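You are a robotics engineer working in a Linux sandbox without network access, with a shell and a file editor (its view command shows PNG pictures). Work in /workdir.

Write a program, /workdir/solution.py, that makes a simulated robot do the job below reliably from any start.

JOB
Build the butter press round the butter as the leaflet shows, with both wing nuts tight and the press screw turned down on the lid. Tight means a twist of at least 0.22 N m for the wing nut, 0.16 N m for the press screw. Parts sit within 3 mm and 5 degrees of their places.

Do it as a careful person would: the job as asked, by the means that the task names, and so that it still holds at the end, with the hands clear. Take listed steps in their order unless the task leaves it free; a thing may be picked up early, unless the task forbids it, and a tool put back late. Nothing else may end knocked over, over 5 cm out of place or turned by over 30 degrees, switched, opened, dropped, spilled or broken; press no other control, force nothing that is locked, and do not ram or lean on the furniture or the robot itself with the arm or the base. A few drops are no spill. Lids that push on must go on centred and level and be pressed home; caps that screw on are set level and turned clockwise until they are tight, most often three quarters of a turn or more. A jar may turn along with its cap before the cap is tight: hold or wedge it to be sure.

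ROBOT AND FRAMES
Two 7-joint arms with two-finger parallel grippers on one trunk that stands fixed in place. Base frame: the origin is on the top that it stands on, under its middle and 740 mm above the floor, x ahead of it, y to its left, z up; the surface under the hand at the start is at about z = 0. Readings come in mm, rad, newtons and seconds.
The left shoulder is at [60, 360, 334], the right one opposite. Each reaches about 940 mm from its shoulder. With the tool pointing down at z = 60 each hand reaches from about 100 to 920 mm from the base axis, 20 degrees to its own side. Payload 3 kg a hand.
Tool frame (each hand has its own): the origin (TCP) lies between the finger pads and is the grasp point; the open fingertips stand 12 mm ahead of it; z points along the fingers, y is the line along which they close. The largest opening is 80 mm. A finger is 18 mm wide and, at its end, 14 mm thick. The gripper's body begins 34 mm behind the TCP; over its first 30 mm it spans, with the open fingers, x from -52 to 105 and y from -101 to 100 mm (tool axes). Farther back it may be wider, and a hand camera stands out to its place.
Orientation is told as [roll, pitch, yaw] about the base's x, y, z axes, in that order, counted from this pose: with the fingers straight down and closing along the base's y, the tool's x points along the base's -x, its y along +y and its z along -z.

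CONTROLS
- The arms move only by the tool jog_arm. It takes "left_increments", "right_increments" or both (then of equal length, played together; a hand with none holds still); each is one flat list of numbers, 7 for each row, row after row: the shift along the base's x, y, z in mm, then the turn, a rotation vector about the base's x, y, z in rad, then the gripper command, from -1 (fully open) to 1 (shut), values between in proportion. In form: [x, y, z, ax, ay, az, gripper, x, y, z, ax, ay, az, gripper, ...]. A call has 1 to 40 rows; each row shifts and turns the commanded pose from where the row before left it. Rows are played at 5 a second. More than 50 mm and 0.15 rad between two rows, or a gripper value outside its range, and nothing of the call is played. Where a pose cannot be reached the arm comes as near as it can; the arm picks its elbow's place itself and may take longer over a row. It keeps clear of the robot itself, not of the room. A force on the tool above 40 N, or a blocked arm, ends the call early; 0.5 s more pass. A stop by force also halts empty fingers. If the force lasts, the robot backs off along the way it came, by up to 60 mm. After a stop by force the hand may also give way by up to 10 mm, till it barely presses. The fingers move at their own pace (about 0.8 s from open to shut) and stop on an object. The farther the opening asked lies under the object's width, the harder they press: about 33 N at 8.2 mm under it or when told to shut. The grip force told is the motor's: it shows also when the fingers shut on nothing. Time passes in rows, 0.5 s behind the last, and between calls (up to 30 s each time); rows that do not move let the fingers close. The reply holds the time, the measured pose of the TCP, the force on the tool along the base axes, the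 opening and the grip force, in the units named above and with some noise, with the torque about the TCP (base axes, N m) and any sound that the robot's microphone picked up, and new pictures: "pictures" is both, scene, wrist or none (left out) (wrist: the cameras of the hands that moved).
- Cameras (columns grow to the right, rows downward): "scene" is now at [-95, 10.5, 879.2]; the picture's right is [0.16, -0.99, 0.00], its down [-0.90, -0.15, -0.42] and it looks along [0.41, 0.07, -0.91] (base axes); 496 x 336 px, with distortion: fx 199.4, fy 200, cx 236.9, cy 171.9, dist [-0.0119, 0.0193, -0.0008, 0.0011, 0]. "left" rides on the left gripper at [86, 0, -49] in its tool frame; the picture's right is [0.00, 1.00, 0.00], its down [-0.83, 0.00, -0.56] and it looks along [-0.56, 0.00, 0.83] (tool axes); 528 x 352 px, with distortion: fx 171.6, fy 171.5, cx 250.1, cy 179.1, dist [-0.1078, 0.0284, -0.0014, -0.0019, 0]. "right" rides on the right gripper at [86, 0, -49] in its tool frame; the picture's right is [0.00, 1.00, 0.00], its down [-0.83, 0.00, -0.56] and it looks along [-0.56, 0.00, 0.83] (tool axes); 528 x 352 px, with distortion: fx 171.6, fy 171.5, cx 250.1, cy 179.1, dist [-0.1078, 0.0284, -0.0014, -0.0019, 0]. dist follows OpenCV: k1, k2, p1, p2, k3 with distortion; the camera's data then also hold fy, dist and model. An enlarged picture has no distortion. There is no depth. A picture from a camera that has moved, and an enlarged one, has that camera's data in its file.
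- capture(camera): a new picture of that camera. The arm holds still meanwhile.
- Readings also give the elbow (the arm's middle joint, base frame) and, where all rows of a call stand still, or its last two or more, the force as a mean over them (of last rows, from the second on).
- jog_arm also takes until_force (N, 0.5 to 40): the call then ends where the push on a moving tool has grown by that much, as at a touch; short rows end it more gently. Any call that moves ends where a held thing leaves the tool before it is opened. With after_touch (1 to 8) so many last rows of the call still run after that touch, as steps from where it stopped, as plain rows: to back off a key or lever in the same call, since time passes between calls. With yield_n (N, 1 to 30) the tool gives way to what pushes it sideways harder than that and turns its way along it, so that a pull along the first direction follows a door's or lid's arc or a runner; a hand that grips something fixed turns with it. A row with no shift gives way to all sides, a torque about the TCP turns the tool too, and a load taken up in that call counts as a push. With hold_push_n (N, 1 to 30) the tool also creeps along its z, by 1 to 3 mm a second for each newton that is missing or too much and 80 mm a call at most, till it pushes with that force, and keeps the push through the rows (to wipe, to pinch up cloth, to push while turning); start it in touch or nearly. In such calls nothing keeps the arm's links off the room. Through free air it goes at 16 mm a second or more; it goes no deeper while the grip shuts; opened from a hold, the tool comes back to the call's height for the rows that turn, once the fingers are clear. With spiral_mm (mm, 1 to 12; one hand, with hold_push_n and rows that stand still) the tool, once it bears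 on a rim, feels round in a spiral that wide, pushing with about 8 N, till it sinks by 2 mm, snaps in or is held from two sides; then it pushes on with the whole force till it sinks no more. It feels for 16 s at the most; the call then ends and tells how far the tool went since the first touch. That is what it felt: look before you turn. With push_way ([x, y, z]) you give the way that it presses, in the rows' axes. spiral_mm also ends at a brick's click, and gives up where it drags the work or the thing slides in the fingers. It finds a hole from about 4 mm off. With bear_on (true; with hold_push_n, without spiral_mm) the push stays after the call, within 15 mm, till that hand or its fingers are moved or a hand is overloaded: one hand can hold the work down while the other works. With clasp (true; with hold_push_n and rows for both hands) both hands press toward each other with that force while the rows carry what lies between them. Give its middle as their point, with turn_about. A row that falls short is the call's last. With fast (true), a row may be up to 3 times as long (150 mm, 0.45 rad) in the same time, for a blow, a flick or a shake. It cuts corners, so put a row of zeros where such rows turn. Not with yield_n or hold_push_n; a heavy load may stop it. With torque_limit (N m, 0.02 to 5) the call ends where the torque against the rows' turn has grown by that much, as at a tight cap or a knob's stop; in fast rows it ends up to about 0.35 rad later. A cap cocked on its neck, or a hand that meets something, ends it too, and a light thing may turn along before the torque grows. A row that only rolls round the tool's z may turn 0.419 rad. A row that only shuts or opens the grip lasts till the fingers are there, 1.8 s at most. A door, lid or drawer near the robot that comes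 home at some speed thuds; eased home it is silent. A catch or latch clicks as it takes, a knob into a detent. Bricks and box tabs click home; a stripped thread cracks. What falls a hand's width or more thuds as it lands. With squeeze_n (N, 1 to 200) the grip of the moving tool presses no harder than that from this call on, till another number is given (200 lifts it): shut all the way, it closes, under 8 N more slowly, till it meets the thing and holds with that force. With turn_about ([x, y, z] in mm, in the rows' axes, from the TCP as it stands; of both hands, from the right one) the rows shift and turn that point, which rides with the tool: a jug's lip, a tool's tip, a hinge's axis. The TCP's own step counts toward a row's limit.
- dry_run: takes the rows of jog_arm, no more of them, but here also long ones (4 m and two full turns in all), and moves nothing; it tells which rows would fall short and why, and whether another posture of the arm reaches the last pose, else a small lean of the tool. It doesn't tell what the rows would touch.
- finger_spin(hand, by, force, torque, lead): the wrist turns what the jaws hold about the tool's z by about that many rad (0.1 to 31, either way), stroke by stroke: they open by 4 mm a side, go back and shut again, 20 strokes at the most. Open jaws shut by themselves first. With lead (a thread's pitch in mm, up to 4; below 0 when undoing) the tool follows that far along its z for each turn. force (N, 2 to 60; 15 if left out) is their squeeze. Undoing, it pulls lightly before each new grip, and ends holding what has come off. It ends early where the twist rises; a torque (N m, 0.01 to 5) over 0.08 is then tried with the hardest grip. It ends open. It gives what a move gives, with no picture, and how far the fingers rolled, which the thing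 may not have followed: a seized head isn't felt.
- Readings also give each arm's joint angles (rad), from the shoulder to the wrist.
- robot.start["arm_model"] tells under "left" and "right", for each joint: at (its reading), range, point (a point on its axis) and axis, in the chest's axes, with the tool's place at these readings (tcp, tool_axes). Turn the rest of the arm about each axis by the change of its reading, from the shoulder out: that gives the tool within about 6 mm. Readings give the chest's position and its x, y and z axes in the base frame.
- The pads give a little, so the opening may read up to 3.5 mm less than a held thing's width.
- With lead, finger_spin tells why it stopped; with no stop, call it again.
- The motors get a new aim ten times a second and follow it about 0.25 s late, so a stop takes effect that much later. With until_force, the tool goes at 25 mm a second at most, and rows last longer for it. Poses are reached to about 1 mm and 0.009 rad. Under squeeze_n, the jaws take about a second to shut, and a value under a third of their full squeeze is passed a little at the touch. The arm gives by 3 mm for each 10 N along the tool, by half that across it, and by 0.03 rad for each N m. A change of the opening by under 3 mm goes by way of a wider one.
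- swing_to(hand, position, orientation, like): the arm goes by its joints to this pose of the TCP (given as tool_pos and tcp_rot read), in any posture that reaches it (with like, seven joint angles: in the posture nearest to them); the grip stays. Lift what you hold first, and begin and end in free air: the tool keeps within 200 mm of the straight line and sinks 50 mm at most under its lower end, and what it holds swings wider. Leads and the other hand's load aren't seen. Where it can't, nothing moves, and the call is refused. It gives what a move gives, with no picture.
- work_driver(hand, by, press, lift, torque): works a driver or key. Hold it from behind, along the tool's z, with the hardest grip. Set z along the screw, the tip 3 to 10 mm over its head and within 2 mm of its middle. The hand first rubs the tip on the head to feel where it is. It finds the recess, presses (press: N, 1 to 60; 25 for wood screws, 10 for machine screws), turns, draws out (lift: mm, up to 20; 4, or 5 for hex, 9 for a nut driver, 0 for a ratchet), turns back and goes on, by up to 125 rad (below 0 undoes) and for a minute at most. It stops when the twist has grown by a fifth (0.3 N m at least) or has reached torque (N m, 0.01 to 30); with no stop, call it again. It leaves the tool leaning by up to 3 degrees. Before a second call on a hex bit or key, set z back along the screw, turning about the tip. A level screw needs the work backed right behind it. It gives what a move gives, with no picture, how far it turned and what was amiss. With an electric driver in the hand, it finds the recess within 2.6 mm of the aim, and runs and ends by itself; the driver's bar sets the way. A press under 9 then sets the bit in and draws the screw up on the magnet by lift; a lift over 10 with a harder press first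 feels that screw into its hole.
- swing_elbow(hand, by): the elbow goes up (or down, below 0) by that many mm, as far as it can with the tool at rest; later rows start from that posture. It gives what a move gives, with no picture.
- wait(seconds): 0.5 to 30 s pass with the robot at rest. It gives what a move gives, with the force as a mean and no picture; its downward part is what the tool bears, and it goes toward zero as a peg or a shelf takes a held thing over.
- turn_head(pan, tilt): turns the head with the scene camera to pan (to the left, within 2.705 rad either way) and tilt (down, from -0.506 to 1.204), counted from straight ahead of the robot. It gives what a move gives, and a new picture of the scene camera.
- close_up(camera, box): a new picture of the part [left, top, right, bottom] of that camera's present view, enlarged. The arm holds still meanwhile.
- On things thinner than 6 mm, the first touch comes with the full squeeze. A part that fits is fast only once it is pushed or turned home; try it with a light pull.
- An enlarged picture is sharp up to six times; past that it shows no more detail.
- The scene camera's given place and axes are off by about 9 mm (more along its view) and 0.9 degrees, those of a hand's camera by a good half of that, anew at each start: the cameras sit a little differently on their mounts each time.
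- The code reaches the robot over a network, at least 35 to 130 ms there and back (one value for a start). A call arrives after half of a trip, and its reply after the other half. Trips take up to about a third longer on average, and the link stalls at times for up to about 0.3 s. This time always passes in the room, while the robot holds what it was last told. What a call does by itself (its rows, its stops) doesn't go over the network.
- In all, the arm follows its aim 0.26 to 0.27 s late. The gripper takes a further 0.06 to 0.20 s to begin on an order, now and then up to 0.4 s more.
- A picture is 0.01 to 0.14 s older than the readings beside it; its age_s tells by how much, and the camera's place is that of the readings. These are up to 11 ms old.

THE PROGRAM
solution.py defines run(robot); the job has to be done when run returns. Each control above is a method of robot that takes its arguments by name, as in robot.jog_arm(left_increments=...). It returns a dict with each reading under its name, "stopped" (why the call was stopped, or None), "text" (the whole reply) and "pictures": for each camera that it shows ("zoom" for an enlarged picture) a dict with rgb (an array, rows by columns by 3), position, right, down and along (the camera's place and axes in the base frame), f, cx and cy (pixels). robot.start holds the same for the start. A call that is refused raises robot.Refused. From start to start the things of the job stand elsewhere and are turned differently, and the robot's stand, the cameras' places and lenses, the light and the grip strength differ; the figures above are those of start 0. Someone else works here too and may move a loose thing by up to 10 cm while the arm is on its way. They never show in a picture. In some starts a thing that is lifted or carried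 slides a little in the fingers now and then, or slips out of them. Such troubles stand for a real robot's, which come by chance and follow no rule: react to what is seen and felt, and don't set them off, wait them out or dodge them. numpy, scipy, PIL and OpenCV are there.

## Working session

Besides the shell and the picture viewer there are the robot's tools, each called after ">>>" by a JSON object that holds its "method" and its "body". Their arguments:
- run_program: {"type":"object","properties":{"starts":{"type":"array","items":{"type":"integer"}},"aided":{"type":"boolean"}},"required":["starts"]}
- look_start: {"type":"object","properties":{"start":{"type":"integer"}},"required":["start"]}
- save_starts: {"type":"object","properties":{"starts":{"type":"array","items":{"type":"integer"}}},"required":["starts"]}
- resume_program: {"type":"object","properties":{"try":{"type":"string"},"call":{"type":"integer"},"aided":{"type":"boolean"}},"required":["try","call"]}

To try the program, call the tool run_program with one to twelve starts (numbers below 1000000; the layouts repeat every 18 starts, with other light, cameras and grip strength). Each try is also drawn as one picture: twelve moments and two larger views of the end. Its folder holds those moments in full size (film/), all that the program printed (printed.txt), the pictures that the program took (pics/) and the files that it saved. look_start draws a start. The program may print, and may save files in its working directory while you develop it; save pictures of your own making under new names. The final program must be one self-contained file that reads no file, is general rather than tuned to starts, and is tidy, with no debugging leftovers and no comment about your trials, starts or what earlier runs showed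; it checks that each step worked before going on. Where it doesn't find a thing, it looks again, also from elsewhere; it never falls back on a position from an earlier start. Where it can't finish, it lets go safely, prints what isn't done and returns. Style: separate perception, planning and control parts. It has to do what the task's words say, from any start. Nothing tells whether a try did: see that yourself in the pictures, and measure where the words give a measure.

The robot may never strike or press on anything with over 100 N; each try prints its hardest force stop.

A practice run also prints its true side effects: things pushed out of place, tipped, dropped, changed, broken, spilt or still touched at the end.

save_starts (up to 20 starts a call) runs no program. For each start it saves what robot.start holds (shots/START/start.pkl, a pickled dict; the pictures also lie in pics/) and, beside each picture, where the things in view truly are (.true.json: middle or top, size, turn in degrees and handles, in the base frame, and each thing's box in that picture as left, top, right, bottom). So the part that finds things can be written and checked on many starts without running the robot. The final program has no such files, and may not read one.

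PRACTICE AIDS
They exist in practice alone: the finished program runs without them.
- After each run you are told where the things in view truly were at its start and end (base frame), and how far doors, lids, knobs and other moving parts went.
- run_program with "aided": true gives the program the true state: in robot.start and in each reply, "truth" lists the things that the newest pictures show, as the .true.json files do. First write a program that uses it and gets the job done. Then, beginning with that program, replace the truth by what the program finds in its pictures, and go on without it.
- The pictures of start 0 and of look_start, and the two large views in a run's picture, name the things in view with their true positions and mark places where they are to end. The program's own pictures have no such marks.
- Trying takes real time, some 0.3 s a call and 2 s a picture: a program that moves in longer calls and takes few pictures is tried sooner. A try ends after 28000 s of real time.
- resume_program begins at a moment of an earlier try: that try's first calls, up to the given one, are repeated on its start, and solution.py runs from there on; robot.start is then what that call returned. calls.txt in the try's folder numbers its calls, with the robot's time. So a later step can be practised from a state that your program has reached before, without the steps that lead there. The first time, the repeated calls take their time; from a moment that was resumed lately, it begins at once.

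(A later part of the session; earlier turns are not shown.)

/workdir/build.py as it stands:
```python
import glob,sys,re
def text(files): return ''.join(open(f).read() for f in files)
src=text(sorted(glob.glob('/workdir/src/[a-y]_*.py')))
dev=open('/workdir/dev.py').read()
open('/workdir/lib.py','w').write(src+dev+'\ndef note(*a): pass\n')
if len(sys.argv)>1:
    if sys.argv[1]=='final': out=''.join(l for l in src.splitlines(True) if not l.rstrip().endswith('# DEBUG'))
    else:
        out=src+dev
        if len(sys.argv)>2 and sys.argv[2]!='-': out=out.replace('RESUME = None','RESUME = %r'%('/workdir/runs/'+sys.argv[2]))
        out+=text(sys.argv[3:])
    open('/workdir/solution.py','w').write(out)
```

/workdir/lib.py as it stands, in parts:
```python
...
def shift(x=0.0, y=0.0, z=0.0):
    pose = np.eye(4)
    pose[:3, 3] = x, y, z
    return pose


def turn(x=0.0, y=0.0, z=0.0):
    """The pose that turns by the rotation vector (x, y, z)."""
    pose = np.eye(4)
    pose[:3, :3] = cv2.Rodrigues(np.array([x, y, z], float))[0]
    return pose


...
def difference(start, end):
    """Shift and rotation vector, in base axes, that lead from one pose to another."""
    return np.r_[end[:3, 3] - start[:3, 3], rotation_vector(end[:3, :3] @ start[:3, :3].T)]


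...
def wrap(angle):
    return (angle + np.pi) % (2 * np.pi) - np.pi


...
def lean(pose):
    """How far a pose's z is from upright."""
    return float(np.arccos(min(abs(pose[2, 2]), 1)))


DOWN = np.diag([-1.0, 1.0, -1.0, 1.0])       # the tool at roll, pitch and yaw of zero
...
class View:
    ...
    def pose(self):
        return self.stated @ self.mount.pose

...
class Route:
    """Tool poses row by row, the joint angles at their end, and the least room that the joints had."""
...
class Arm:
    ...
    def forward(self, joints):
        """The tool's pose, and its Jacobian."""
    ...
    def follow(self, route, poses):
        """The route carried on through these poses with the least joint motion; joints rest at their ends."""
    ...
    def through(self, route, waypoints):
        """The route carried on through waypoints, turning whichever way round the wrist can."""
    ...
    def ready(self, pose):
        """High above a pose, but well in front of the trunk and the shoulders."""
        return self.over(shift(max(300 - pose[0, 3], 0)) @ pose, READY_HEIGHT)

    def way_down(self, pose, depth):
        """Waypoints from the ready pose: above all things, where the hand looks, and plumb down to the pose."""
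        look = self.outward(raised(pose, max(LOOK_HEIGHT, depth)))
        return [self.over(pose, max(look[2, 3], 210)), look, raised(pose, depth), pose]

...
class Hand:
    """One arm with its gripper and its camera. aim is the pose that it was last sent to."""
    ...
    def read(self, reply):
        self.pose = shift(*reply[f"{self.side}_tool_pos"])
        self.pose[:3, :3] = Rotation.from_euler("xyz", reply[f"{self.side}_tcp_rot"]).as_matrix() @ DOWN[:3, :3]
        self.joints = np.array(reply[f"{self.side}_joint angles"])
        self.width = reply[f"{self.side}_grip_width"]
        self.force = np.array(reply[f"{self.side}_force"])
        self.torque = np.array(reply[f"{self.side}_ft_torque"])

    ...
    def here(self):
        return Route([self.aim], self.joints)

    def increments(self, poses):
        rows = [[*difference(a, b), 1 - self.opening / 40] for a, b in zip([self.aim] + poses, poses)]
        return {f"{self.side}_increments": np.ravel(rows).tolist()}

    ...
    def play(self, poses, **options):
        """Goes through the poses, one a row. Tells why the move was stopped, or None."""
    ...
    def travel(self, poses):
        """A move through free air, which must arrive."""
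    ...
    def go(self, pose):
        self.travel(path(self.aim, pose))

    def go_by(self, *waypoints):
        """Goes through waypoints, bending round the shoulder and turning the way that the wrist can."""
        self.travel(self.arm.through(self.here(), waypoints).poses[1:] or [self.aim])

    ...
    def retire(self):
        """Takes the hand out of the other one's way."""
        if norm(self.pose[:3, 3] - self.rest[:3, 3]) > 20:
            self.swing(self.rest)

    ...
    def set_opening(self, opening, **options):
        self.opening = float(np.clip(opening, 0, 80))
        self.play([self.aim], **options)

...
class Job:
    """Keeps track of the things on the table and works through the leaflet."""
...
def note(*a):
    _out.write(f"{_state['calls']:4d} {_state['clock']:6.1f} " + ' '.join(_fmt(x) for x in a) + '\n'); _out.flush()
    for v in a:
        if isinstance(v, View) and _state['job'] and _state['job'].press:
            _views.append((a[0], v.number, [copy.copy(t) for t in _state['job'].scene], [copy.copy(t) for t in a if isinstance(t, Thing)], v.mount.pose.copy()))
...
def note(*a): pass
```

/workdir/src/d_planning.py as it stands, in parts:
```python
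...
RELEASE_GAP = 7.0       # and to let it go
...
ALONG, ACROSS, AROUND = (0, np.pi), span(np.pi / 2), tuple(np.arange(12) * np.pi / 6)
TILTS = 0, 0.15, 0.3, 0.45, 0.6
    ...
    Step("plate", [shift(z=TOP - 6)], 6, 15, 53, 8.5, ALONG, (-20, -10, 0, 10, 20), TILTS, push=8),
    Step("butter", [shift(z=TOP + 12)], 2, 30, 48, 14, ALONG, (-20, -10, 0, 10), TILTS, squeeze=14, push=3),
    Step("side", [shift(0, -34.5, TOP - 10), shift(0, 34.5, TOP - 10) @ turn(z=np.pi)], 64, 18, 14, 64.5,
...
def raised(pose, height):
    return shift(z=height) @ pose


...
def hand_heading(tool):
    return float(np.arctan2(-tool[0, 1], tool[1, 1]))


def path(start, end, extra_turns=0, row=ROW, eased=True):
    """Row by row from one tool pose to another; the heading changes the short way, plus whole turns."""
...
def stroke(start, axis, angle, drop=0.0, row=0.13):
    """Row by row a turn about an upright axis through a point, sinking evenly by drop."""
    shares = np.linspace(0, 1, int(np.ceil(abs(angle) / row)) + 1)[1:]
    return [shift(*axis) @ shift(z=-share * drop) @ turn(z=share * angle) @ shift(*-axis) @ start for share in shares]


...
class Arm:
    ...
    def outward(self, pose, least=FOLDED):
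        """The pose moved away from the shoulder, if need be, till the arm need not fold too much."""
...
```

View /workdir/start0/pics/000_scene.png

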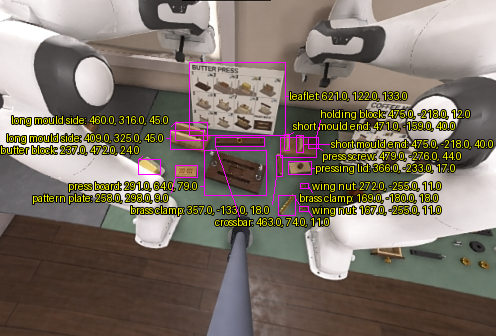

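```bash
cd /workdir && ls runs runs/017* && ./lg 017 0 99999 200 | tail -70; cat t3.py t4.py vv.py dv.py
```

```text
runs:
002_start0
003_start0
004_start0
005_start0
006_start1
006_start12
006_start13
006_start16
006_start17
006_start2
006_start3
006_start4
006_start5
006_start6
006_start7
006_start8
007_start0
008_start8
009_start8
010_start5
011_start5
012_start5
013_start5
014_start5
015_start1
015_start12
016_start1
017_start1
017_start2
017_start4

runs/017_start1:
calls.txt
film
film.png
log.txt
pics
printed.txt
solution.py
state30.pkl
views.pkl

runs/017_start2:
calls.txt
film
film.png
log.txt
pics
printed.txt
solution.py
state30.pkl
state47.pkl
views.pkl

runs/017_start4:
calls.txt
film
film.png
log.txt
pics
printed.txt
solution.py
state30.pkl
views.pkl
   4    9.1 swing left [0.01 0.50 0.34](-2 3 4) [-0.10 -0.00 0.10 0.00 -0.01 -0.00 0.01]
  19   40.5 calibrated [0.81 0.85 0.88 0.82 0.85 0.88] [[0.03 2.32 7.0](2 -8 2) [-1.46 -1.32 -0.94](-1 -4 -3)] <board [292.7 46.0 -0.00] 98.3 err [0.69 0.03 -0.00] 0.3 t0>
  24   47.6 swing right [-0.31 0.78 0.04](0 2 0) [0.15 -0.00 -0.14 0.00 -0.01 -0.00 0.01]
  33   77.0 plan plate right 2.31 [10.0 0.00 21.8] 0.15 0.81
  35   79.9 close look 0.87 [0.22 0.68] <plate [327.6 257.1 0.00] 69.4 err [0.60 0.13 0.00] -0.6 t0> v35
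  38   84.4 gripped 52.5 [-0.58 -0.31 0.98]
  41   91.0 sight 0.87 [0.01 -0.23 0.20](-0 0 1) 0.94 [0.05 -0.58 -0.30](1 -3 1) v41 <plate [294.2 45.6 37.9] 98.2 err [0.21 0.63 -0.15] 0.2 t0> <board [292.7 45.8 0.20] 98.3 err [0.72 -0.18 0.20] 0.3
  44   95.3 insert 0.44 [0.43 -0.05 0.44](1 1 -1) [-1.00 -0.60 0.20] [0.02 0.03 -0.01]
  48   99.0 verify 0.96 [0.04 -0.40 -0.47](6 -3 -0) v48 <plate [292.8 45.9 21.6] 98.3 err [-0.13 0.87 -0.44] 0.3 t0> <board [292.4 45.8 0.03] 98.3 err [0.40 -0.16 0.03] 0.3 t0>
  48   99.0 rake 5.6 [-48.0 -0.05 -0.00]
  53  112.8 close look 0.28 [-2.13 1.52] <crossbar [494.2 73.6 -0.00] 89.3 err [1.16 -55.4 -1.00] 0.3 t0> v53
    _work(self)
<run_path>.Trouble: the crossbar is not where it was

  53  112.8 END 115.5 18.6
from dv import *
import json,glob
def truth_scene(s):
    T={}
    for f in glob.glob(f'/workdir/shots/{s}/pics/*.true.json'):
        for t in json.load(open(f))['things']: T[(t['name'],tuple(t['centre']))]=t
    return list(T.values())
def top(things,title=''):
    im=np.full((330,500,3),255,np.uint8)
    for t in things:
        for lo,hi in t.shape.hull_boxes():
            P=apply(t.pose,[(lo[0],lo[1],lo[2]),(hi[0],lo[1],lo[2]),(hi[0],hi[1],lo[2]),(lo[0],hi[1],lo[2])])
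            cv2.polylines(im,[(np.c_[(580-P[:,1])*.47,(680-P[:,0])*.47]*16).astype(np.int32)],True,{'crossbar':(0,0,255),'leaflet':(255,0,0),'nut':(0,140,0)}.get(t.name,(0,0,0)),1,cv2.LINE_AA,4)
    cv2.putText(im,title,(5,18),0,.6,(0,0,0)); return im
if __name__=='__main__':
    ims=[]
    for s in range(18):
        T=truth_scene(s); th=truth_things(T)
        L=[t for t in T if t['name']=='leaflet']
        for t in L: th.append(Thing('leaflet',Shape().solid(span(210),span(96.5),(0,1)),shift(*t['centre'][:2])@turn(z=np.radians(t['yaw']))))
        print(s,[n for n in KINDS if sum(t.name==n for t in th)!=COUNTS.get(n,1)],len(L),end='; ')
        ims.append(top(th+[TRUNK],str(s)))
    mont(ims,'tmp/a.png',4,.85)
from scenes import *
import sys
np.set_printoptions(precision=2,suppress=True,linewidth=200)
n=sys.argv[1]; step=STEPS[n]
for s in map(int,sys.argv[2:]):
    sc=scene_of(s); hs=hands_of(s); B=sc[0]
    for part in [t for t in sc if t.name==n]:
      O=Obstacles([t for t in sc if t is not part]); print(s,part.pose[:2,3],np.degrees(heading(part.pose)))
      for h in hs:
        for yaw in ALONG:
            out=[]
            for tilt in (0,.15,.3,.45,.6,.75):
                g=turn(z=yaw)@shift(0,0,step.floor+13)@turn(y=tilt)@DOWN; p=part.pose@g
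                r=h.arm.descent(p,step.depth)
                out.append('%3.0f/%3.0f %5.2f q7%5.1f'%(h.arm.fold(p),h.arm.fold(raised(p,step.depth)),r.room,r.joints[6]) if r.room>=0 else '%3.0f/%3.0f   --         '%(h.arm.fold(p),h.arm.fold(raised(p,step.depth))))
            print('  ',h.side[0],int(yaw),'|'.join(out))
from dv import *
import sys,glob
def views_of(run):
    d=sorted(glob.glob(f'/workdir/runs/{run}*'))[0]; return load(d+'/views.pkl')
def mk(shots,n,mount=None):
    s=shots[n]; m=Thing('m',None,s['mount'] if mount is None else mount)
    return View(s['pic'],m,[Thing('f',visible_hand(s['width']),s['pose'])])
if __name__=='__main__':
    shots,views=views_of(sys.argv[1]); ims=[]
    for a in sys.argv[2:]:
        n=int(a.rstrip('r')); rec=[v for v in views if v[1]==n]
        v=mk(shots,n,rec[-1][4] if rec else None)
        if a.endswith('r') or not rec: ims.append(cv2.resize(np.ascontiguousarray(((shots[n]['pic']['rgb'][...,::-1]/255.)**.7*255).astype(np.uint8)),None,fx=1.5,fy=1.5,interpolation=cv2.INTER_CUBIC)); continue
        scene=rec[-1][2]; th=[t for t in scene if any(np.allclose(t.pose,x.pose) for x in rec[-1][3])]
        v.image=(v.image/255)**.7*255
        ims.append(draw(v,th,scene,1.5))
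    mont(ims,'tmp/a.png',2 if len(ims)>1 else 1)
from lib import *
import pickle,time
from mont import mont
NAMES={'press board':'board','pattern plate':'plate','butter block':'butter','long mould side':'side','short mould end':'end','brass clamp':'clamp','pressing lid':'lid','crossbar':'crossbar','wing nut':'nut','press screw':'screw','grooved block':'rack','holding block':'block'}
def pose_of(p):
    T=shift(*p[0]); T[:3,:3]=p[1]; return T
def view_of(s,mounts,w=80):
    return View(s['pic'],mounts[s['hand']],[Thing('f',finger_shape(w),pose_of(s['pose']))])
def truth_things(T):
    out=[]
    for t in T:
        if t['name'] in NAMES:
            n=NAMES[t['name']];k=KINDS[n]; out.append(Thing(n,k.shape,shift(*t['centre'][:2],k.foot)@turn(z=np.radians(t['yaw'])),k))
    return out
def draw(view,things,scene=None,s=2):
    im=np.ascontiguousarray(cv2.resize(view.image[...,::-1].clip(0,255).astype(np.uint8),None,fx=s,fy=s,interpolation=cv2.INTER_CUBIC))
    for m in match_edges([view],things,things if scene is None else scene,0):
        g,a=m.errors(1.3*m.blur)
        for u,b in zip(m.pixels,a): cv2.circle(im,tuple(int(v) for v in ((u+.5)*s-.5)*16),16,(0,255,0) if b>.4 else (0,0,255),-1,cv2.LINE_AA,4)
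    return im
def err(t,T):
    c=[x for x in T if x.name==t.name]
    if not c: return np.zeros(3)
    x=min(c,key=lambda x:norm(x.pose[:2,3]-t.pose[:2,3])); p=t.kind.period
    return np.r_[t.pose[:2,3]-x.pose[:2,3], np.degrees((heading(t.pose)-heading(x.pose)+p/2)%p-p/2) if p else 0]
```

```bash
cd /workdir && cat > x3.py <<'EOF'

def _t(self, step, plan, held):
    hand = plan.hand
    axis = (hand.aim @ held)[:3, 3]
    if step.name == 'screw':
        for k in range(4):
            r = hand.robot.finger_spin(hand=hand.side, by=12, force=30, torque=step.torque, lead=4)
            hand.read(r); hand.aim = hand.pose
            note('spin', hand.pose[:3,3]-[*axis[:2],0], hand.force, hand.torque, hand.width, r['stopped'], r['text'][:900])
            if r['stopped']: break
        hand.opening = hand.width
        hand.set_opening(0); hand.play([hand.aim]*4); note('regrip', hand.force, hand.torque, hand.width)
        for k in range(3):
            stopped = hand.play(stroke(hand.aim, axis, -.3, 0.2, row=.03), torque_limit=step.torque)
            t=hand.torque; hand.play([hand.aim]*4); note('test', bool(stopped), hand_heading(hand.pose), t, hand.force, hand.torque)
            if stopped: break
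        return
    low = (plan.goal @ plan.grasp)[2, 3] + 1.2
    for count in range(20):
        start = hand.aim
        stopped = hand.play(stroke(start, axis, -np.pi, 0.6, row=.3 if count < 8 and lean(start) < .02 else 0.1), torque_limit=step.torque)
        t=hand.torque; hand.play([hand.aim]*4)
        note('turn', count, (hand.pose@held)[:3,3]-[*axis[:2],0], wrap(hand_heading(hand.pose)-hand_heading(start)), t[2], hand.force, hand.torque[2], hand.width, bool(stopped))
        if stopped:
            for k in range(2):
                stopped = hand.play(stroke(hand.aim, axis, -.1, 0, row=.02), torque_limit=.1)
                t=hand.torque; hand.play([hand.aim]*4); note('test', bool(stopped), wrap(hand_heading(hand.pose)-hand_heading(start)), t[2], hand.force, hand.torque, hand.width)
                if hand.torque[2] > .4: break
            break
        hand.set_opening(54)
        hand.travel(stroke(hand.aim, axis, np.pi, hand.aim[2,3]-low, row=0.4 if lean(start) < .02 else .13))
        hand.set_opening(0)
Job.tighten=_t
def _r(self, step, plan):
    hand=plan.hand
    hand.set_opening(step.width + RELEASE_GAP if step.name!='nut' else 56)
    hand.travel(path(hand.aim, raised(hand.aim, step.depth), row=(8, 0.1)))
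    hand.go_by(hand.arm.outward(raised(hand.aim, 40)))
Job.release=_r
_init=Hand.__init__
def _i(self, robot, side):
    _init(self, robot, side)
Hand.__init__=_i
EOF
python - <<'EOF'
import re
p='/workdir/src/d_planning.py'; s=open(p).read()
s=s.replace('''48, 14, ALONG, (-20, -10, 0, 10), TILTS, squeeze''','''48, 14, ALONG, (-30, -20, -10, 0, 10), TILTS + (0.75,), squeeze''')
open(p,'w').write(s)
EOF
python build.py dev - x3.py
```

```text
(no output)
```

>>> {"method": "run_program", "body": {"starts": [1,9,10,11,15], "aided": true}}

```text
start 1: the program ran to its end; ended at 83 s after 37 calls; force stops 0; side effects: press plate is still touched; picture: runs/018_start1/film.png
truly, at the start (base frame, mm): press board middle [292.0, 46.0, 79.0], turned -82.0 degrees; pattern plate middle [327.0, 257.0, 9.0], turned -110.0 degrees; butter block middle [295.0, 459.0, 24.0], turned -84.0 degrees; long mould side middle [419.0, 395.0, 45.0], turned -95.0 degrees; short mould end middle [444.0, -122.0, 40.0], turned -80.0 degrees; brass clamp middle [280.0, -141.0, 18.0], turned -92.0 degrees; long mould side middle [471.0, 391.0, 45.0], turned -95.0 degrees; short mould end middle [454.0, -181.0, 40.0], turned -80.0 degrees; brass clamp middle [234.0, -178.0, 18.0], turned -98.0 degrees; pressing lid middle [346.0, -229.0, 17.0], turned -85.0 degrees; crossbar middle [496.0, 72.0, 11.0], turned -90.0 degrees; wing nut middle [148.0, -194.0, 11.0], turned -110.0 degrees; wing nut middle [366.0, -328.0, 11.0], turned -74.0 degrees; press screw middle [464.0, -239.0, 44.0], turned -80.0 degrees; leaflet middle [638.0, 70.0, 133.0], turned -90.0 degrees; grooved block middle [445.0, 393.0, 9.0], turned -95.0 degrees
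truly, at the end (base frame, mm): press board middle [292.0, 46.0, 79.0], turned -82.0 degrees; pattern plate middle [318.0, 313.0, 9.0], turned -109.0 degrees; butter block middle [295.0, 459.0, 24.0], turned -84.0 degrees; long mould side middle [419.0, 395.0, 45.0], turned -95.0 degrees; short mould end middle [444.0, -122.0, 40.0], turned -80.0 degrees; brass clamp middle [280.0, -141.0, 18.0], turned -92.0 degrees; long mould side middle [471.0, 391.0, 45.0], turned -95.0 degrees; short mould end middle [454.0, -181.0, 40.0], turned -80.0 degrees; brass clamp middle [234.0, -178.0, 18.0], turned -98.0 degrees; pressing lid middle [346.0, -229.0, 17.0], turned -85.0 degrees; crossbar middle [496.0, 72.0, 11.0], turned -90.0 degrees; wing nut middle [148.0, -194.0, 11.0], turned -110.0 degrees; grooved block middle [445.0, 393.0, 9.0], turned -95.0 degrees; butter dish middle [295.0, 459.0, 5.0], turned -84.0 degrees; leaflet middle [638.0, 70.0, 133.0], turned -90.0 degrees
FAILED Trouble('the fingers met something beside the plate')

start 9: the program ran to its end; ended at 110 s after 57 calls; force stops 0; side effects: none; picture: runs/018_start9/film.png
truly, at the start (base frame, mm): press board middle [328.0, 64.0, 79.0], turned -84.0 degrees; pattern plate middle [269.0, 327.0, 9.0], turned -116.0 degrees; butter block middle [255.0, 477.0, 24.0], turned -112.0 degrees; long mould side middle [435.0, 385.0, 45.0], turned -61.0 degrees; short mould end middle [463.0, -197.0, 40.0], turned -78.0 degrees; brass clamp middle [180.0, -98.0, 18.0], turned -88.0 degrees; long mould side middle [481.0, 410.0, 45.0], turned -61.0 degrees; short mould end middle [476.0, -255.0, 40.0], turned -78.0 degrees; brass clamp middle [341.0, -195.0, 18.0], turned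 -83.0 degrees; pressing lid middle [353.0, -286.0, 17.0], turned -91.0 degrees; crossbar middle [477.0, -3.0, 11.0], turned -98.0 degrees; wing nut middle [217.0, -234.0, 11.0], turned -103.0 degrees; wing nut middle [276.0, -277.0, 11.0], turned -102.0 degrees; press screw middle [488.0, -312.0, 44.0], turned -78.0 degrees; grooved block middle [458.0, 398.0, 9.0], turned -61.0 degrees; leaflet middle [638.0, 70.0, 133.0], turned -90.0 degrees
truly, at the end (base frame, mm): press board middle [328.0, 64.0, 79.0], turned -84.0 degrees; pattern plate middle [269.0, 327.0, 9.0], turned -116.0 degrees; butter block middle [255.0, 477.0, 24.0], turned -112.0 degrees; long mould side middle [435.0, 385.0, 45.0], turned -61.0 degrees; short mould end middle [463.0, -197.0, 40.0], turned -78.0 degrees; brass clamp middle [180.0, -98.0, 18.0], turned -88.0 degrees; long mould side middle [481.0, 410.0, 45.0], turned -61.0 degrees; short mould end middle [476.0, -255.0, 40.0], turned -78.0 degrees; brass clamp middle [341.0, -195.0, 18.0], turned -83.0 degrees; pressing lid middle [353.0, -286.0, 17.0], turned -91.0 degrees; crossbar middle [477.0, -3.0, 11.0], turned -98.0 degrees; wing nut middle [217.0, -234.0, 11.0], turned -103.0 degrees; wing nut middle [276.0, -277.0, 11.0], turned -102.0 degrees; press screw middle [488.0, -312.0, 44.0], turned -78.0 degrees; holding block middle [476.0, -255.0, 12.0], turned -78.0 degrees
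FAILED Trouble('no hand can bring the plate to its place')

start 10: the program ran to its end; ended at 496 s after 245 calls; force stops 0; side effects: none; picture: runs/018_start10/film.png
truly, at the start (base frame, mm): press board middle [315.0, 60.0, 79.0], turned -98.0 degrees; pattern plate middle [155.0, 179.0, 9.0], turned -78.0 degrees; butter block middle [289.0, 459.0, 24.0], turned -116.0 degrees; long mould side middle [425.0, 355.0, 45.0], turned -82.0 degrees; short mould end middle [461.0, -193.0, 40.0], turned -95.0 degrees; brass clamp middle [354.0, -124.0, 18.0], turned -109.0 degrees; long mould side middle [476.0, 362.0, 45.0], turned -82.0 degrees; short mould end middle [456.0, -253.0, 40.0], turned -95.0 degrees; brass clamp middle [224.0, -131.0, 18.0], turned -104.0 degrees; pressing lid middle [336.0, -286.0, 17.0], turned -98.0 degrees; crossbar middle [473.0, 9.0, 11.0], turned -96.0 degrees; wing nut middle [187.0, -265.0, 11.0], turned -59.0 degrees; wing nut middle [234.0, -273.0, 11.0], turned -104.0 degrees; press screw middle [450.0, -310.0, 44.0], turned -95.0 degrees; grooved block middle [450.0, 358.0, 9.0], turned -82.0 degrees; leaflet middle [638.0, 70.0, 133.0], turned -90.0 degrees
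truly, at the end (base frame, mm): press board middle [315.0, 60.0, 79.0], turned -98.0 degrees; long mould side middle [349.0, 54.0, 55.0], turned 82.0 degrees; short mould end middle [322.0, 116.0, 60.0], turned 82.0 degrees; brass clamp middle [325.0, 129.0, 82.0], turned -98.0 degrees; long mould side middle [281.0, 65.0, 55.0], turned -98.0 degrees; short mould end middle [307.0, 3.0, 60.0], turned -99.0 degrees; brass clamp middle [304.0, -11.0, 82.0], turned -99.0 degrees; pressing lid middle [314.0, 59.0, 97.0], turned -98.0 degrees; crossbar middle [314.0, 59.0, 137.0], turned -98.0 degrees; wing nut middle [187.0, -265.0, 11.0], turned -59.0 degrees; wing nut middle [234.0, -273.0, 11.0], turned -104.0 degrees; press screw middle [450.0, -310.0, 44.0], turned -95.0 degrees; holding block middle [456.0, -253.0, 12.0], turned -95.0 degrees; mill box middle [207.0, -740.0, 77.0], turned -90.0 degrees; copper hopper middle [244.0, -475.0, 21.0], turned -90.0 degrees; burr spindle middle [269.0, -890.0, 80.0], turned -90.0 degrees
FAILED Trouble('no hand can bring the nut to its place')

start 11: the program ran to its end; ended at 90 s after 45 calls; force stops 0; side effects: none; picture: runs/018_start11/film.png
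truly, at the start (base frame, mm): press board middle [312.0, 38.0, 79.0], turned -88.0 degrees; pattern plate middle [162.0, 231.0, 9.0], turned -111.0 degrees; butter block middle [245.0, 459.0, 24.0], turned -77.0 degrees; long mould side middle [427.0, 371.0, 45.0], turned -72.0 degrees; short mould end middle [461.0, -213.0, 40.0], turned -87.0 degrees; brass clamp middle [277.0, -131.0, 18.0], turned -90.0 degrees; long mould side middle [477.0, 387.0, 45.0], turned -72.0 degrees; short mould end middle [464.0, -273.0, 40.0], turned -87.0 degrees; brass clamp middle [313.0, -192.0, 18.0], turned -90.0 degrees; pressing lid middle [338.0, -288.0, 17.0], turned -93.0 degrees; crossbar middle [464.0, 110.0, 11.0], turned -92.0 degrees; wing nut middle [211.0, -275.0, 11.0], turned -102.0 degrees; wing nut middle [271.0, -340.0, 11.0], turned -86.0 degrees; press screw middle [467.0, -331.0, 44.0], turned -87.0 degrees; holding block middle [464.0, -273.0, 12.0], turned -87.0 degrees; grooved block middle [452.0, 379.0, 9.0], turned -72.0 degrees
truly, at the end (base frame, mm): press board middle [312.0, 38.0, 79.0], turned -88.0 degrees; pattern plate middle [162.0, 231.0, 9.0], turned -111.0 degrees; butter block middle [245.0, 459.0, 24.0], turned -77.0 degrees; long mould side middle [427.0, 371.0, 45.0], turned -72.0 degrees; short mould end middle [461.0, -213.0, 40.0], turned -87.0 degrees; brass clamp middle [277.0, -131.0, 18.0], turned -90.0 degrees; long mould side middle [477.0, 387.0, 45.0], turned -72.0 degrees; short mould end middle [464.0, -273.0, 40.0], turned -87.0 degrees; brass clamp middle [313.0, -192.0, 18.0], turned -90.0 degrees; pressing lid middle [338.0, -288.0, 17.0], turned -93.0 degrees; crossbar middle [464.0, 110.0, 11.0], turned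 -92.0 degrees; wing nut middle [211.0, -275.0, 11.0], turned -102.0 degrees; wing nut middle [271.0, -340.0, 11.0], turned -86.0 degrees; press screw middle [467.0, -331.0, 44.0], turned -87.0 degrees; grooved block middle [452.0, 379.0, 9.0], turned -72.0 degrees; butter dish middle [245.0, 459.0, 5.0], turned -77.0 degrees
FAILED Trouble('no hand can bring the plate to its place')

start 15: the program ran to its end; ended at 56 s after 30 calls; force stops 0; side effects: none; picture: runs/018_start15/film.png
truly, at the start (base frame, mm): press board middle [294.0, 45.0, 79.0], turned -88.0 degrees; pattern plate middle [193.0, 299.0, 9.0], turned -68.0 degrees; butter block middle [298.0, 456.0, 24.0], turned -96.0 degrees; long mould side middle [399.0, 377.0, 45.0], turned -87.0 degrees; short mould end middle [472.0, -157.0, 40.0], turned -99.0 degrees; brass clamp middle [339.0, -139.0, 18.0], turned -85.0 degrees; long mould side middle [451.0, 380.0, 45.0], turned -87.0 degrees; short mould end middle [462.0, -216.0, 40.0], turned -99.0 degrees; brass clamp middle [228.0, -187.0, 18.0], turned -102.0 degrees; pressing lid middle [348.0, -255.0, 17.0], turned -96.0 degrees; crossbar middle [457.0, 143.0, 11.0], turned -94.0 degrees; wing nut middle [150.0, -245.0, 11.0], turned -105.0 degrees; wing nut middle [259.0, -333.0, 11.0], turned -82.0 degrees; press screw middle [453.0, -274.0, 44.0], turned -99.0 degrees; grooved block middle [425.0, 379.0, 9.0], turned -87.0 degrees; leaflet middle [638.0, 70.0, 133.0], turned -90.0 degrees
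truly, at the end (base frame, mm): press board middle [294.0, 45.0, 79.0], turned -88.0 degrees; pattern plate middle [193.0, 299.0, 9.0], turned -68.0 degrees; butter block middle [298.0, 456.0, 24.0], turned -96.0 degrees; long mould side middle [399.0, 377.0, 45.0], turned -87.0 degrees; short mould end middle [472.0, -157.0, 40.0], turned -99.0 degrees; brass clamp middle [339.0, -139.0, 18.0], turned -85.0 degrees; long mould side middle [451.0, 380.0, 45.0], turned -87.0 degrees; short mould end middle [462.0, -216.0, 40.0], turned -99.0 degrees; brass clamp middle [228.0, -187.0, 18.0], turned -102.0 degrees; pressing lid middle [348.0, -255.0, 17.0], turned -96.0 degrees; crossbar middle [457.0, 143.0, 11.0], turned -94.0 degrees; wing nut middle [150.0, -245.0, 11.0], turned -105.0 degrees; wing nut middle [259.0, -333.0, 11.0], turned -82.0 degrees; press screw middle [453.0, -274.0, 44.0], turned -99.0 degrees; grooved block middle [425.0, 379.0, 9.0], turned -87.0 degrees; mill box middle [207.0, -740.0, 77.0], turned -90.0 degrees
FAILED Trouble('no hand can bring the plate to its place')
```

```bash
cd /workdir && for s in 1 9 11 15; do echo "== $s"; ./lg 018_start$s 25 999 170 | tail -14; done; sed -n 30,40p runs/018_start1/calls.txt | cut -c1-200; echo; ./lg 018_start10 215 999 170 | tail -20
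```

```text
== 1
  33   77.3 plan plate right 2.31 [10.0 0.00 21.8] 0.15 0.81
  35   80.2 close look 0.87 [-0.23 0.88] <plate [327.3 257.1 0.00] 69.4 err [0.27 0.05 0.00] -0.6 t0> v35
<run_path>.Trouble: the fingers met something beside the plate
  37   82.8 END 104.0 18.6
== 9
  47   94.8 refused right [479.8 -300.2 400.0] [300.0 309.0 330.0]
  47   94.8   no plate right 3.5 [-20.0 0.00 21.8] 0.15 0.37
  48   94.8 refused right [479.8 -300.2 400.0] [300.0 318.0 330.0]
  50   95.9 refused right [479.8 -300.2 400.0] [300.0 318.0 330.0]
  50   95.9   no plate right 5.8 [-10.0 0.00 22.8] 0.30 0.37
  52   98.8 dry right hand would fall short: row 3, 4, 5, 6, 7, 8, 9, 10, 11, 12, 13, 14, 15, 16, 17, 18, 19, 20, 21 (row 3: the arm would meet the other arm; short by 42
  52   98.8   no plate right 6.0 [10.0 0.00 20.5] 0.00 0.74
  54  104.0 dry right hand would fall short: row 2, 3, 4, 5, 6, 7, 8, 9, 10, 11, 12, 13, 14, 15, 16, 17, 18 (row 2: the arm would meet the other arm; short by 68.0 mm and
  54  104.0   no plate right 6.4 [-10.0 0.00 20.5] 0.00 0.37
  55  104.0 refused right [300.2 317.6 329.7] [300.0 336.0 330.0]
  57  109.6 refused right [479.9 -299.9 399.9] [300.0 336.0 330.0]
  57  109.6   no plate right 9.4 [10.0 -0.00 23.4] 0.45 0.38
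<run_path>.Trouble: no hand can bring the plate to its place
  57  109.6 END 139.9 18.9
== 11
  35   81.0 dry right hand would fall short: row 3, 4, 5, 6, 7, 8, 9, 10, 11, 12, 13, 14, 15, 16, 17, 18, 19, 20, 21, 22 (row 3: the arm would meet the other arm; short b
  35   81.0   no plate right 2.90 [-20.0 0.00 20.5] 0.00 0.28
  37   82.8 dry right hand would fall short: row 3, 4, 5, 6, 7, 8, 9, 10, 11, 12, 13, 14, 15, 16, 17, 18, 19, 20, 21, 22 (row 3: the arm would meet the other arm; short b
  37   82.8   no plate right 3.00 [0.00 0.00 22.8] 0.30 0.29
  39   84.5 dry right hand would fall short: row 3, 4, 5, 6, 7, 8, 9, 10, 11, 12, 13, 14, 15, 16, 17, 18, 19, 20, 21, 22, 23 (row 3: the arm would meet the other arm; sho
  39   84.5   no plate right 3.2 [-20.0 0.00 21.8] 0.15 0.28
  41   86.1 dry right hand would fall short: row 3, 4, 5, 6, 7, 8, 9, 10, 11, 12, 13, 14, 15, 16, 17, 18, 19, 20, 21, 22, 23 (row 3: the arm would meet the other arm; sho
  41   86.1   no plate right 5.5 [-10.0 0.00 22.8] 0.30 0.28
  43   88.0 dry right hand would fall short: row 3, 4, 5, 6, 7, 8, 9, 10, 11, 12, 13, 14, 15, 16, 17, 18, 19, 20, 21, 22, 23, 24 (row 3: the arm would meet the other arm;
  43   88.0   no plate right 9.0 [-10.0 0.00 20.5] 0.00 0.29
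  45   90.0 dry right hand would fall short: row 3, 4, 5, 6, 7, 8, 9, 10, 11, 12, 13, 14, 15, 16, 17, 18, 19, 20, 21, 22, 23 (row 3: the arm would meet the other arm; sho
  45   90.0   no plate right 9.1 [10.0 -0.00 23.4] 0.45 0.29
<run_path>.Trouble: no hand can bring the plate to its place
  45   90.0 END 125.4 17.6
== 15
<run_path>.Trouble: no hand can bring the plate to its place
  30   56.2 END 77.0 16.2
30 55.1 s close_up
31 72.8 s swing_to
32 77.3 s swing_to
33 77.4 s dry_run
34 80.2 s jog_arm
35 80.2 s close_up
36 81.6 s jog_arm
37 82.8 s jog_arm

 217  441.9 insert -0.00 [0.53 -0.20 -0.00](4 -3 2) [0.30 0.00 0.60] [-0.01 -0.01 -0.03]
 221  446.1 verify 0.78 [-0.10 -1.42 -1.32](-24 -0 -2) v221 <lid [315.8 59.5 78.4] 81.6 err [1.42 0.55 -1.59] -0.4 t0> <board [314.4 59.8 -0.27] 81.7 err [-0.57 -0.21 -0.
 225  456.8 plan crossbar left 7.0 [-75.0 0.00 17.0] 0.25 1.05
 227  459.9 close look 0.69 [-1.03 0.45] <crossbar [450.5 11.0 -0.00] 84.2 err [-0.49 -0.99 -1.00] 0.2 t0> v227
 230  465.0 gripped 33.9 [-0.58 -0.31 0.38]
 233  470.6 sight 0.68 [-1.29 -1.23 -0.06](0 0 -2) 0.82 [0.36 -0.96 -2.35](0 19 -4) v233 <crossbar [312.3 59.0 169.2] 82.3 err [-0.68 -1.25 1.19] 0.3 t0> <board [313.1 58
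 236  477.1 insert 0.84 [0.47 -0.85 0.84](10 -0 3) [0.00 1.70 2.90] [-0.19 0.07 0.01]
 240  481.5 verify 0.73 [-0.46 0.76 0.05](4 -4 -6) v240 <crossbar [313.4 58.7 126.2] 81.6 err [-0.53 -0.36 -0.81] -0.4 t0> <board [314.3 59.1 0.15] 81.9 err [-0.73 -0.95 
 243  494.6 dry left hand would fall short: row 2, 3, 4, 5, 6, 7, 8, 9, 10, 11, 12 (row 2: the arm would meet the other arm; short by 70.0 mm and 0.0 rad; another posture
 243  494.6   no nut left 9.0 [0.00 0.00 14.8] 0.15 0.00
 245  495.6 dry left hand would fall short: row 2, 3, 4, 5, 6, 7, 8, 9, 10, 11, 12, 13, 14, 15, 16, 17, 18, 19, 20, 21, 22, 23, 24, 25, 26, 27, 28 (row 2: the arm would m
 245  495.6   no nut left 9.1 [0.00 0.00 14.8] 0.15 0.00
<run_path>.Trouble: no hand can bring the nut to its place
 245  495.6 END 577.7 37.9
```

```bash
cd /workdir && cat > x4.py <<'EOF'

def _w(self):
    L, R = self.hands; rb = L.robot
    for pan in (2.2, -2.2):
        rb.turn_head(pan=pan, tilt=.75)
    R.go(R.front); L.go(L.front); R.retire()
    arm = L.arm
    def seed(pose, sw):
        way = pose[:3, 3] - arm.points[0]
        j = np.array([arm.axes[0, 2] * np.arctan2(way[1], way[0]), .25, 0, 2.85, sw, 0.05, 0])
        spin = np.sign(arm.axes[6, 2]) * (hand_heading(pose) - hand_heading(arm.forward(j)[0]))
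        j[6] = arm.limits[6].mean() + wrap(spin - arm.limits[6].mean())
        r = arm.follow(Route([], j), path(arm.forward(j)[0], pose, row=(15, 0.1), eased=False))
        return Route([pose], r.joints, r.room)
    for (x, y, yaw) in ((193, 299, -68), (162, 231, -111)):
      for hd in ALONG:
        for sw in (-2.0, 2.0):
            pose = shift(x, y, 21) @ turn(z=np.radians(yaw) + hd) @ DOWN
            s = seed(pose, sw)
            ways = arm.way_down(pose, 15)
            up = arm.through(s, ways[::-1] + [arm.ready(pose)])
            note('case', x, y, hd, sw, s.joints, s.room, 'up', up.joints, up.room)
            if up.room < 0: continue
            top = up.poses[-1]
            try:
                r = rb.swing_to(hand='left', position=top[:3, 3].tolist(), orientation=Rotation.from_matrix((top @ DOWN)[:3, :3]).as_euler('xyz').tolist(), like=up.joints.tolist())
            except rb.Refused as e:
                note('  refused', str(e)[:200]); continue
            L.read(r); L.aim = top
            note('  swung', L.joints)
            down = arm.through(L.here(), ways)
            note('  predicted', down.joints, down.room)
            poses = down.poses[::-int(np.ceil(len(down.poses) / 40))][::-1]
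            note('  dry', rb.dry_run(**L.increments(poses))['text'][:420])
            part = arm.through(L.here(), ways[:1] + [raised(ways[1], 40)])
            L.play(part.poses[1:]); note('  real', L.joints, 'pred', part.joints, difference(L.pose, L.aim))
            L.play([L.aim] * 15); note('  rest', L.joints)
            L.play(part.poses[::-1][1:]); note('  back', L.joints)
Job.work = _w
EOF
python build.py dev - x4.py
```

```text
(no output)
```

>>> {"method": "run_program", "body": {"starts": [15], "aided": true}}

```text
start 15: the program ran to its end; ended at 15 s after 5 calls; force stops 0; side effects: none; picture: runs/019_start15/film.png
truly, at the start (base frame, mm): press board middle [294.0, 45.0, 79.0], turned -88.0 degrees; pattern plate middle [193.0, 299.0, 9.0], turned -68.0 degrees; butter block middle [298.0, 456.0, 24.0], turned -96.0 degrees; long mould side middle [399.0, 377.0, 45.0], turned -87.0 degrees; short mould end middle [472.0, -157.0, 40.0], turned -99.0 degrees; brass clamp middle [339.0, -139.0, 18.0], turned -85.0 degrees; long mould side middle [451.0, 380.0, 45.0], turned -87.0 degrees; short mould end middle [462.0, -216.0, 40.0], turned -99.0 degrees; brass clamp middle [228.0, -187.0, 18.0], turned -102.0 degrees; pressing lid middle [348.0, -255.0, 17.0], turned -96.0 degrees; crossbar middle [457.0, 143.0, 11.0], turned -94.0 degrees; wing nut middle [150.0, -245.0, 11.0], turned -105.0 degrees; wing nut middle [259.0, -333.0, 11.0], turned -82.0 degrees; press screw middle [453.0, -274.0, 44.0], turned -99.0 degrees; grooved block middle [425.0, 379.0, 9.0], turned -87.0 degrees; leaflet middle [638.0, 70.0, 133.0], turned -90.0 degrees
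truly, at the end (base frame, mm): long mould side middle [399.0, 377.0, 45.0], turned -87.0 degrees; long mould side middle [451.0, 380.0, 45.0], turned -87.0 degrees; crossbar middle [457.0, 143.0, 11.0], turned -94.0 degrees; mill box middle [207.0, -740.0, 77.0], turned -90.0 degrees; burr spindle middle [269.0, -890.0, 80.0], turned -90.0 degrees; grooved block middle [425.0, 379.0, 9.0], turned -87.0 degrees; leaflet middle [638.0, 70.0, 133.0], turned -90.0 degrees; ring burr middle [224.0, -590.0, 10.0], turned -90.0 degrees; iron crank middle [59.0, -742.0, 17.0], turned -90.0 degrees; oak grip middle [304.0, -580.0, 19.0], turned -90.0 degrees; grounds drawer middle [73.0, -580.0, 23.0], turned -90.0 degrees
```

```bash
cd /workdir && ./lg 019 0 999 480; ls runs/019*/pics
```

```text
   5   14.7 case 193 299 0 -2.00 [-0.03 0.27 0.15 2.95 -2.65 0.08 1.58] 0.17 up [1.29 0.26 -1.05 2.75 -2.40 -0.29 1.48] -1
   5   14.7 case 193 299 0 2.00 [0.89 0.27 -0.15 2.95 2.65 0.08 -3.1] 0.17 up [-0.43 0.26 1.05 2.75 2.40 -0.29 -3.00] -1
   5   14.7 case 193 299 3.1 -2.00 [-0.03 0.27 0.15 2.95 -2.65 0.08 -1.56] 0.17 up [1.29 0.26 -1.05 2.75 -2.40 -0.29 -1.66] -1
   5   14.7 case 193 299 3.1 2.00 [0.89 0.27 -0.15 2.95 2.65 0.08 0.05] 0.17 up [-0.43 0.26 1.05 2.75 2.40 -0.29 0.14] -1
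   5   14.7 case 162 231 0 -2.00 [0.49 0.28 0.11 2.91 -2.57 0.05 1.23] 0.25 up [1.54 0.21 -0.90 2.82 -2.23 -0.22 0.96] -1
   5   14.7 case 162 231 0 2.00 [1.32 0.28 -0.11 2.91 2.57 0.05 -3.3] 0.21 up [0.26 0.21 0.90 2.82 2.23 -0.22 -3.0] -1
   5   14.7 case 162 231 3.1 -2.00 [0.49 0.28 0.11 2.91 -2.57 0.05 -1.92] 0.25 up [1.54 0.21 -0.90 2.82 -2.23 -0.22 -2.18] -1
   5   14.7 case 162 231 3.1 2.00 [1.32 0.28 -0.11 2.91 2.57 0.05 -0.16] 0.25 up [0.26 0.21 0.90 2.82 2.23 -0.22 0.11] -1
   5   14.7 END 15.1 1.33
000_left.json
000_left.png
000_right.json
000_right.png
000_scene.json
000_scene.png
001_scene.json
001_scene.png
002_scene.json
002_scene.png
```

```bash
cd /workdir && python -c "
import cv2,numpy as np
a=[cv2.resize(cv2.imread(f'runs/019_start15/pics/00{k}_scene.png'),None,fx=1.4,fy=1.4) for k in (1,2)]
cv2.imwrite('tmp/a.png',np.hstack(a))"; OMP_NUM_THREADS=1 python t3.py >/dev/null; cp tmp/a.png tmp/b.png;  python -c "
import cv2,numpy as np
a=[cv2.resize(cv2.imread(f'runs/019_start15/pics/00{k}_scene.png'),None,fx=1.4,fy=1.4) for k in (1,2)]
cv2.imwrite('tmp/a.png',np.hstack(a))"
```

```text
(no output)
```

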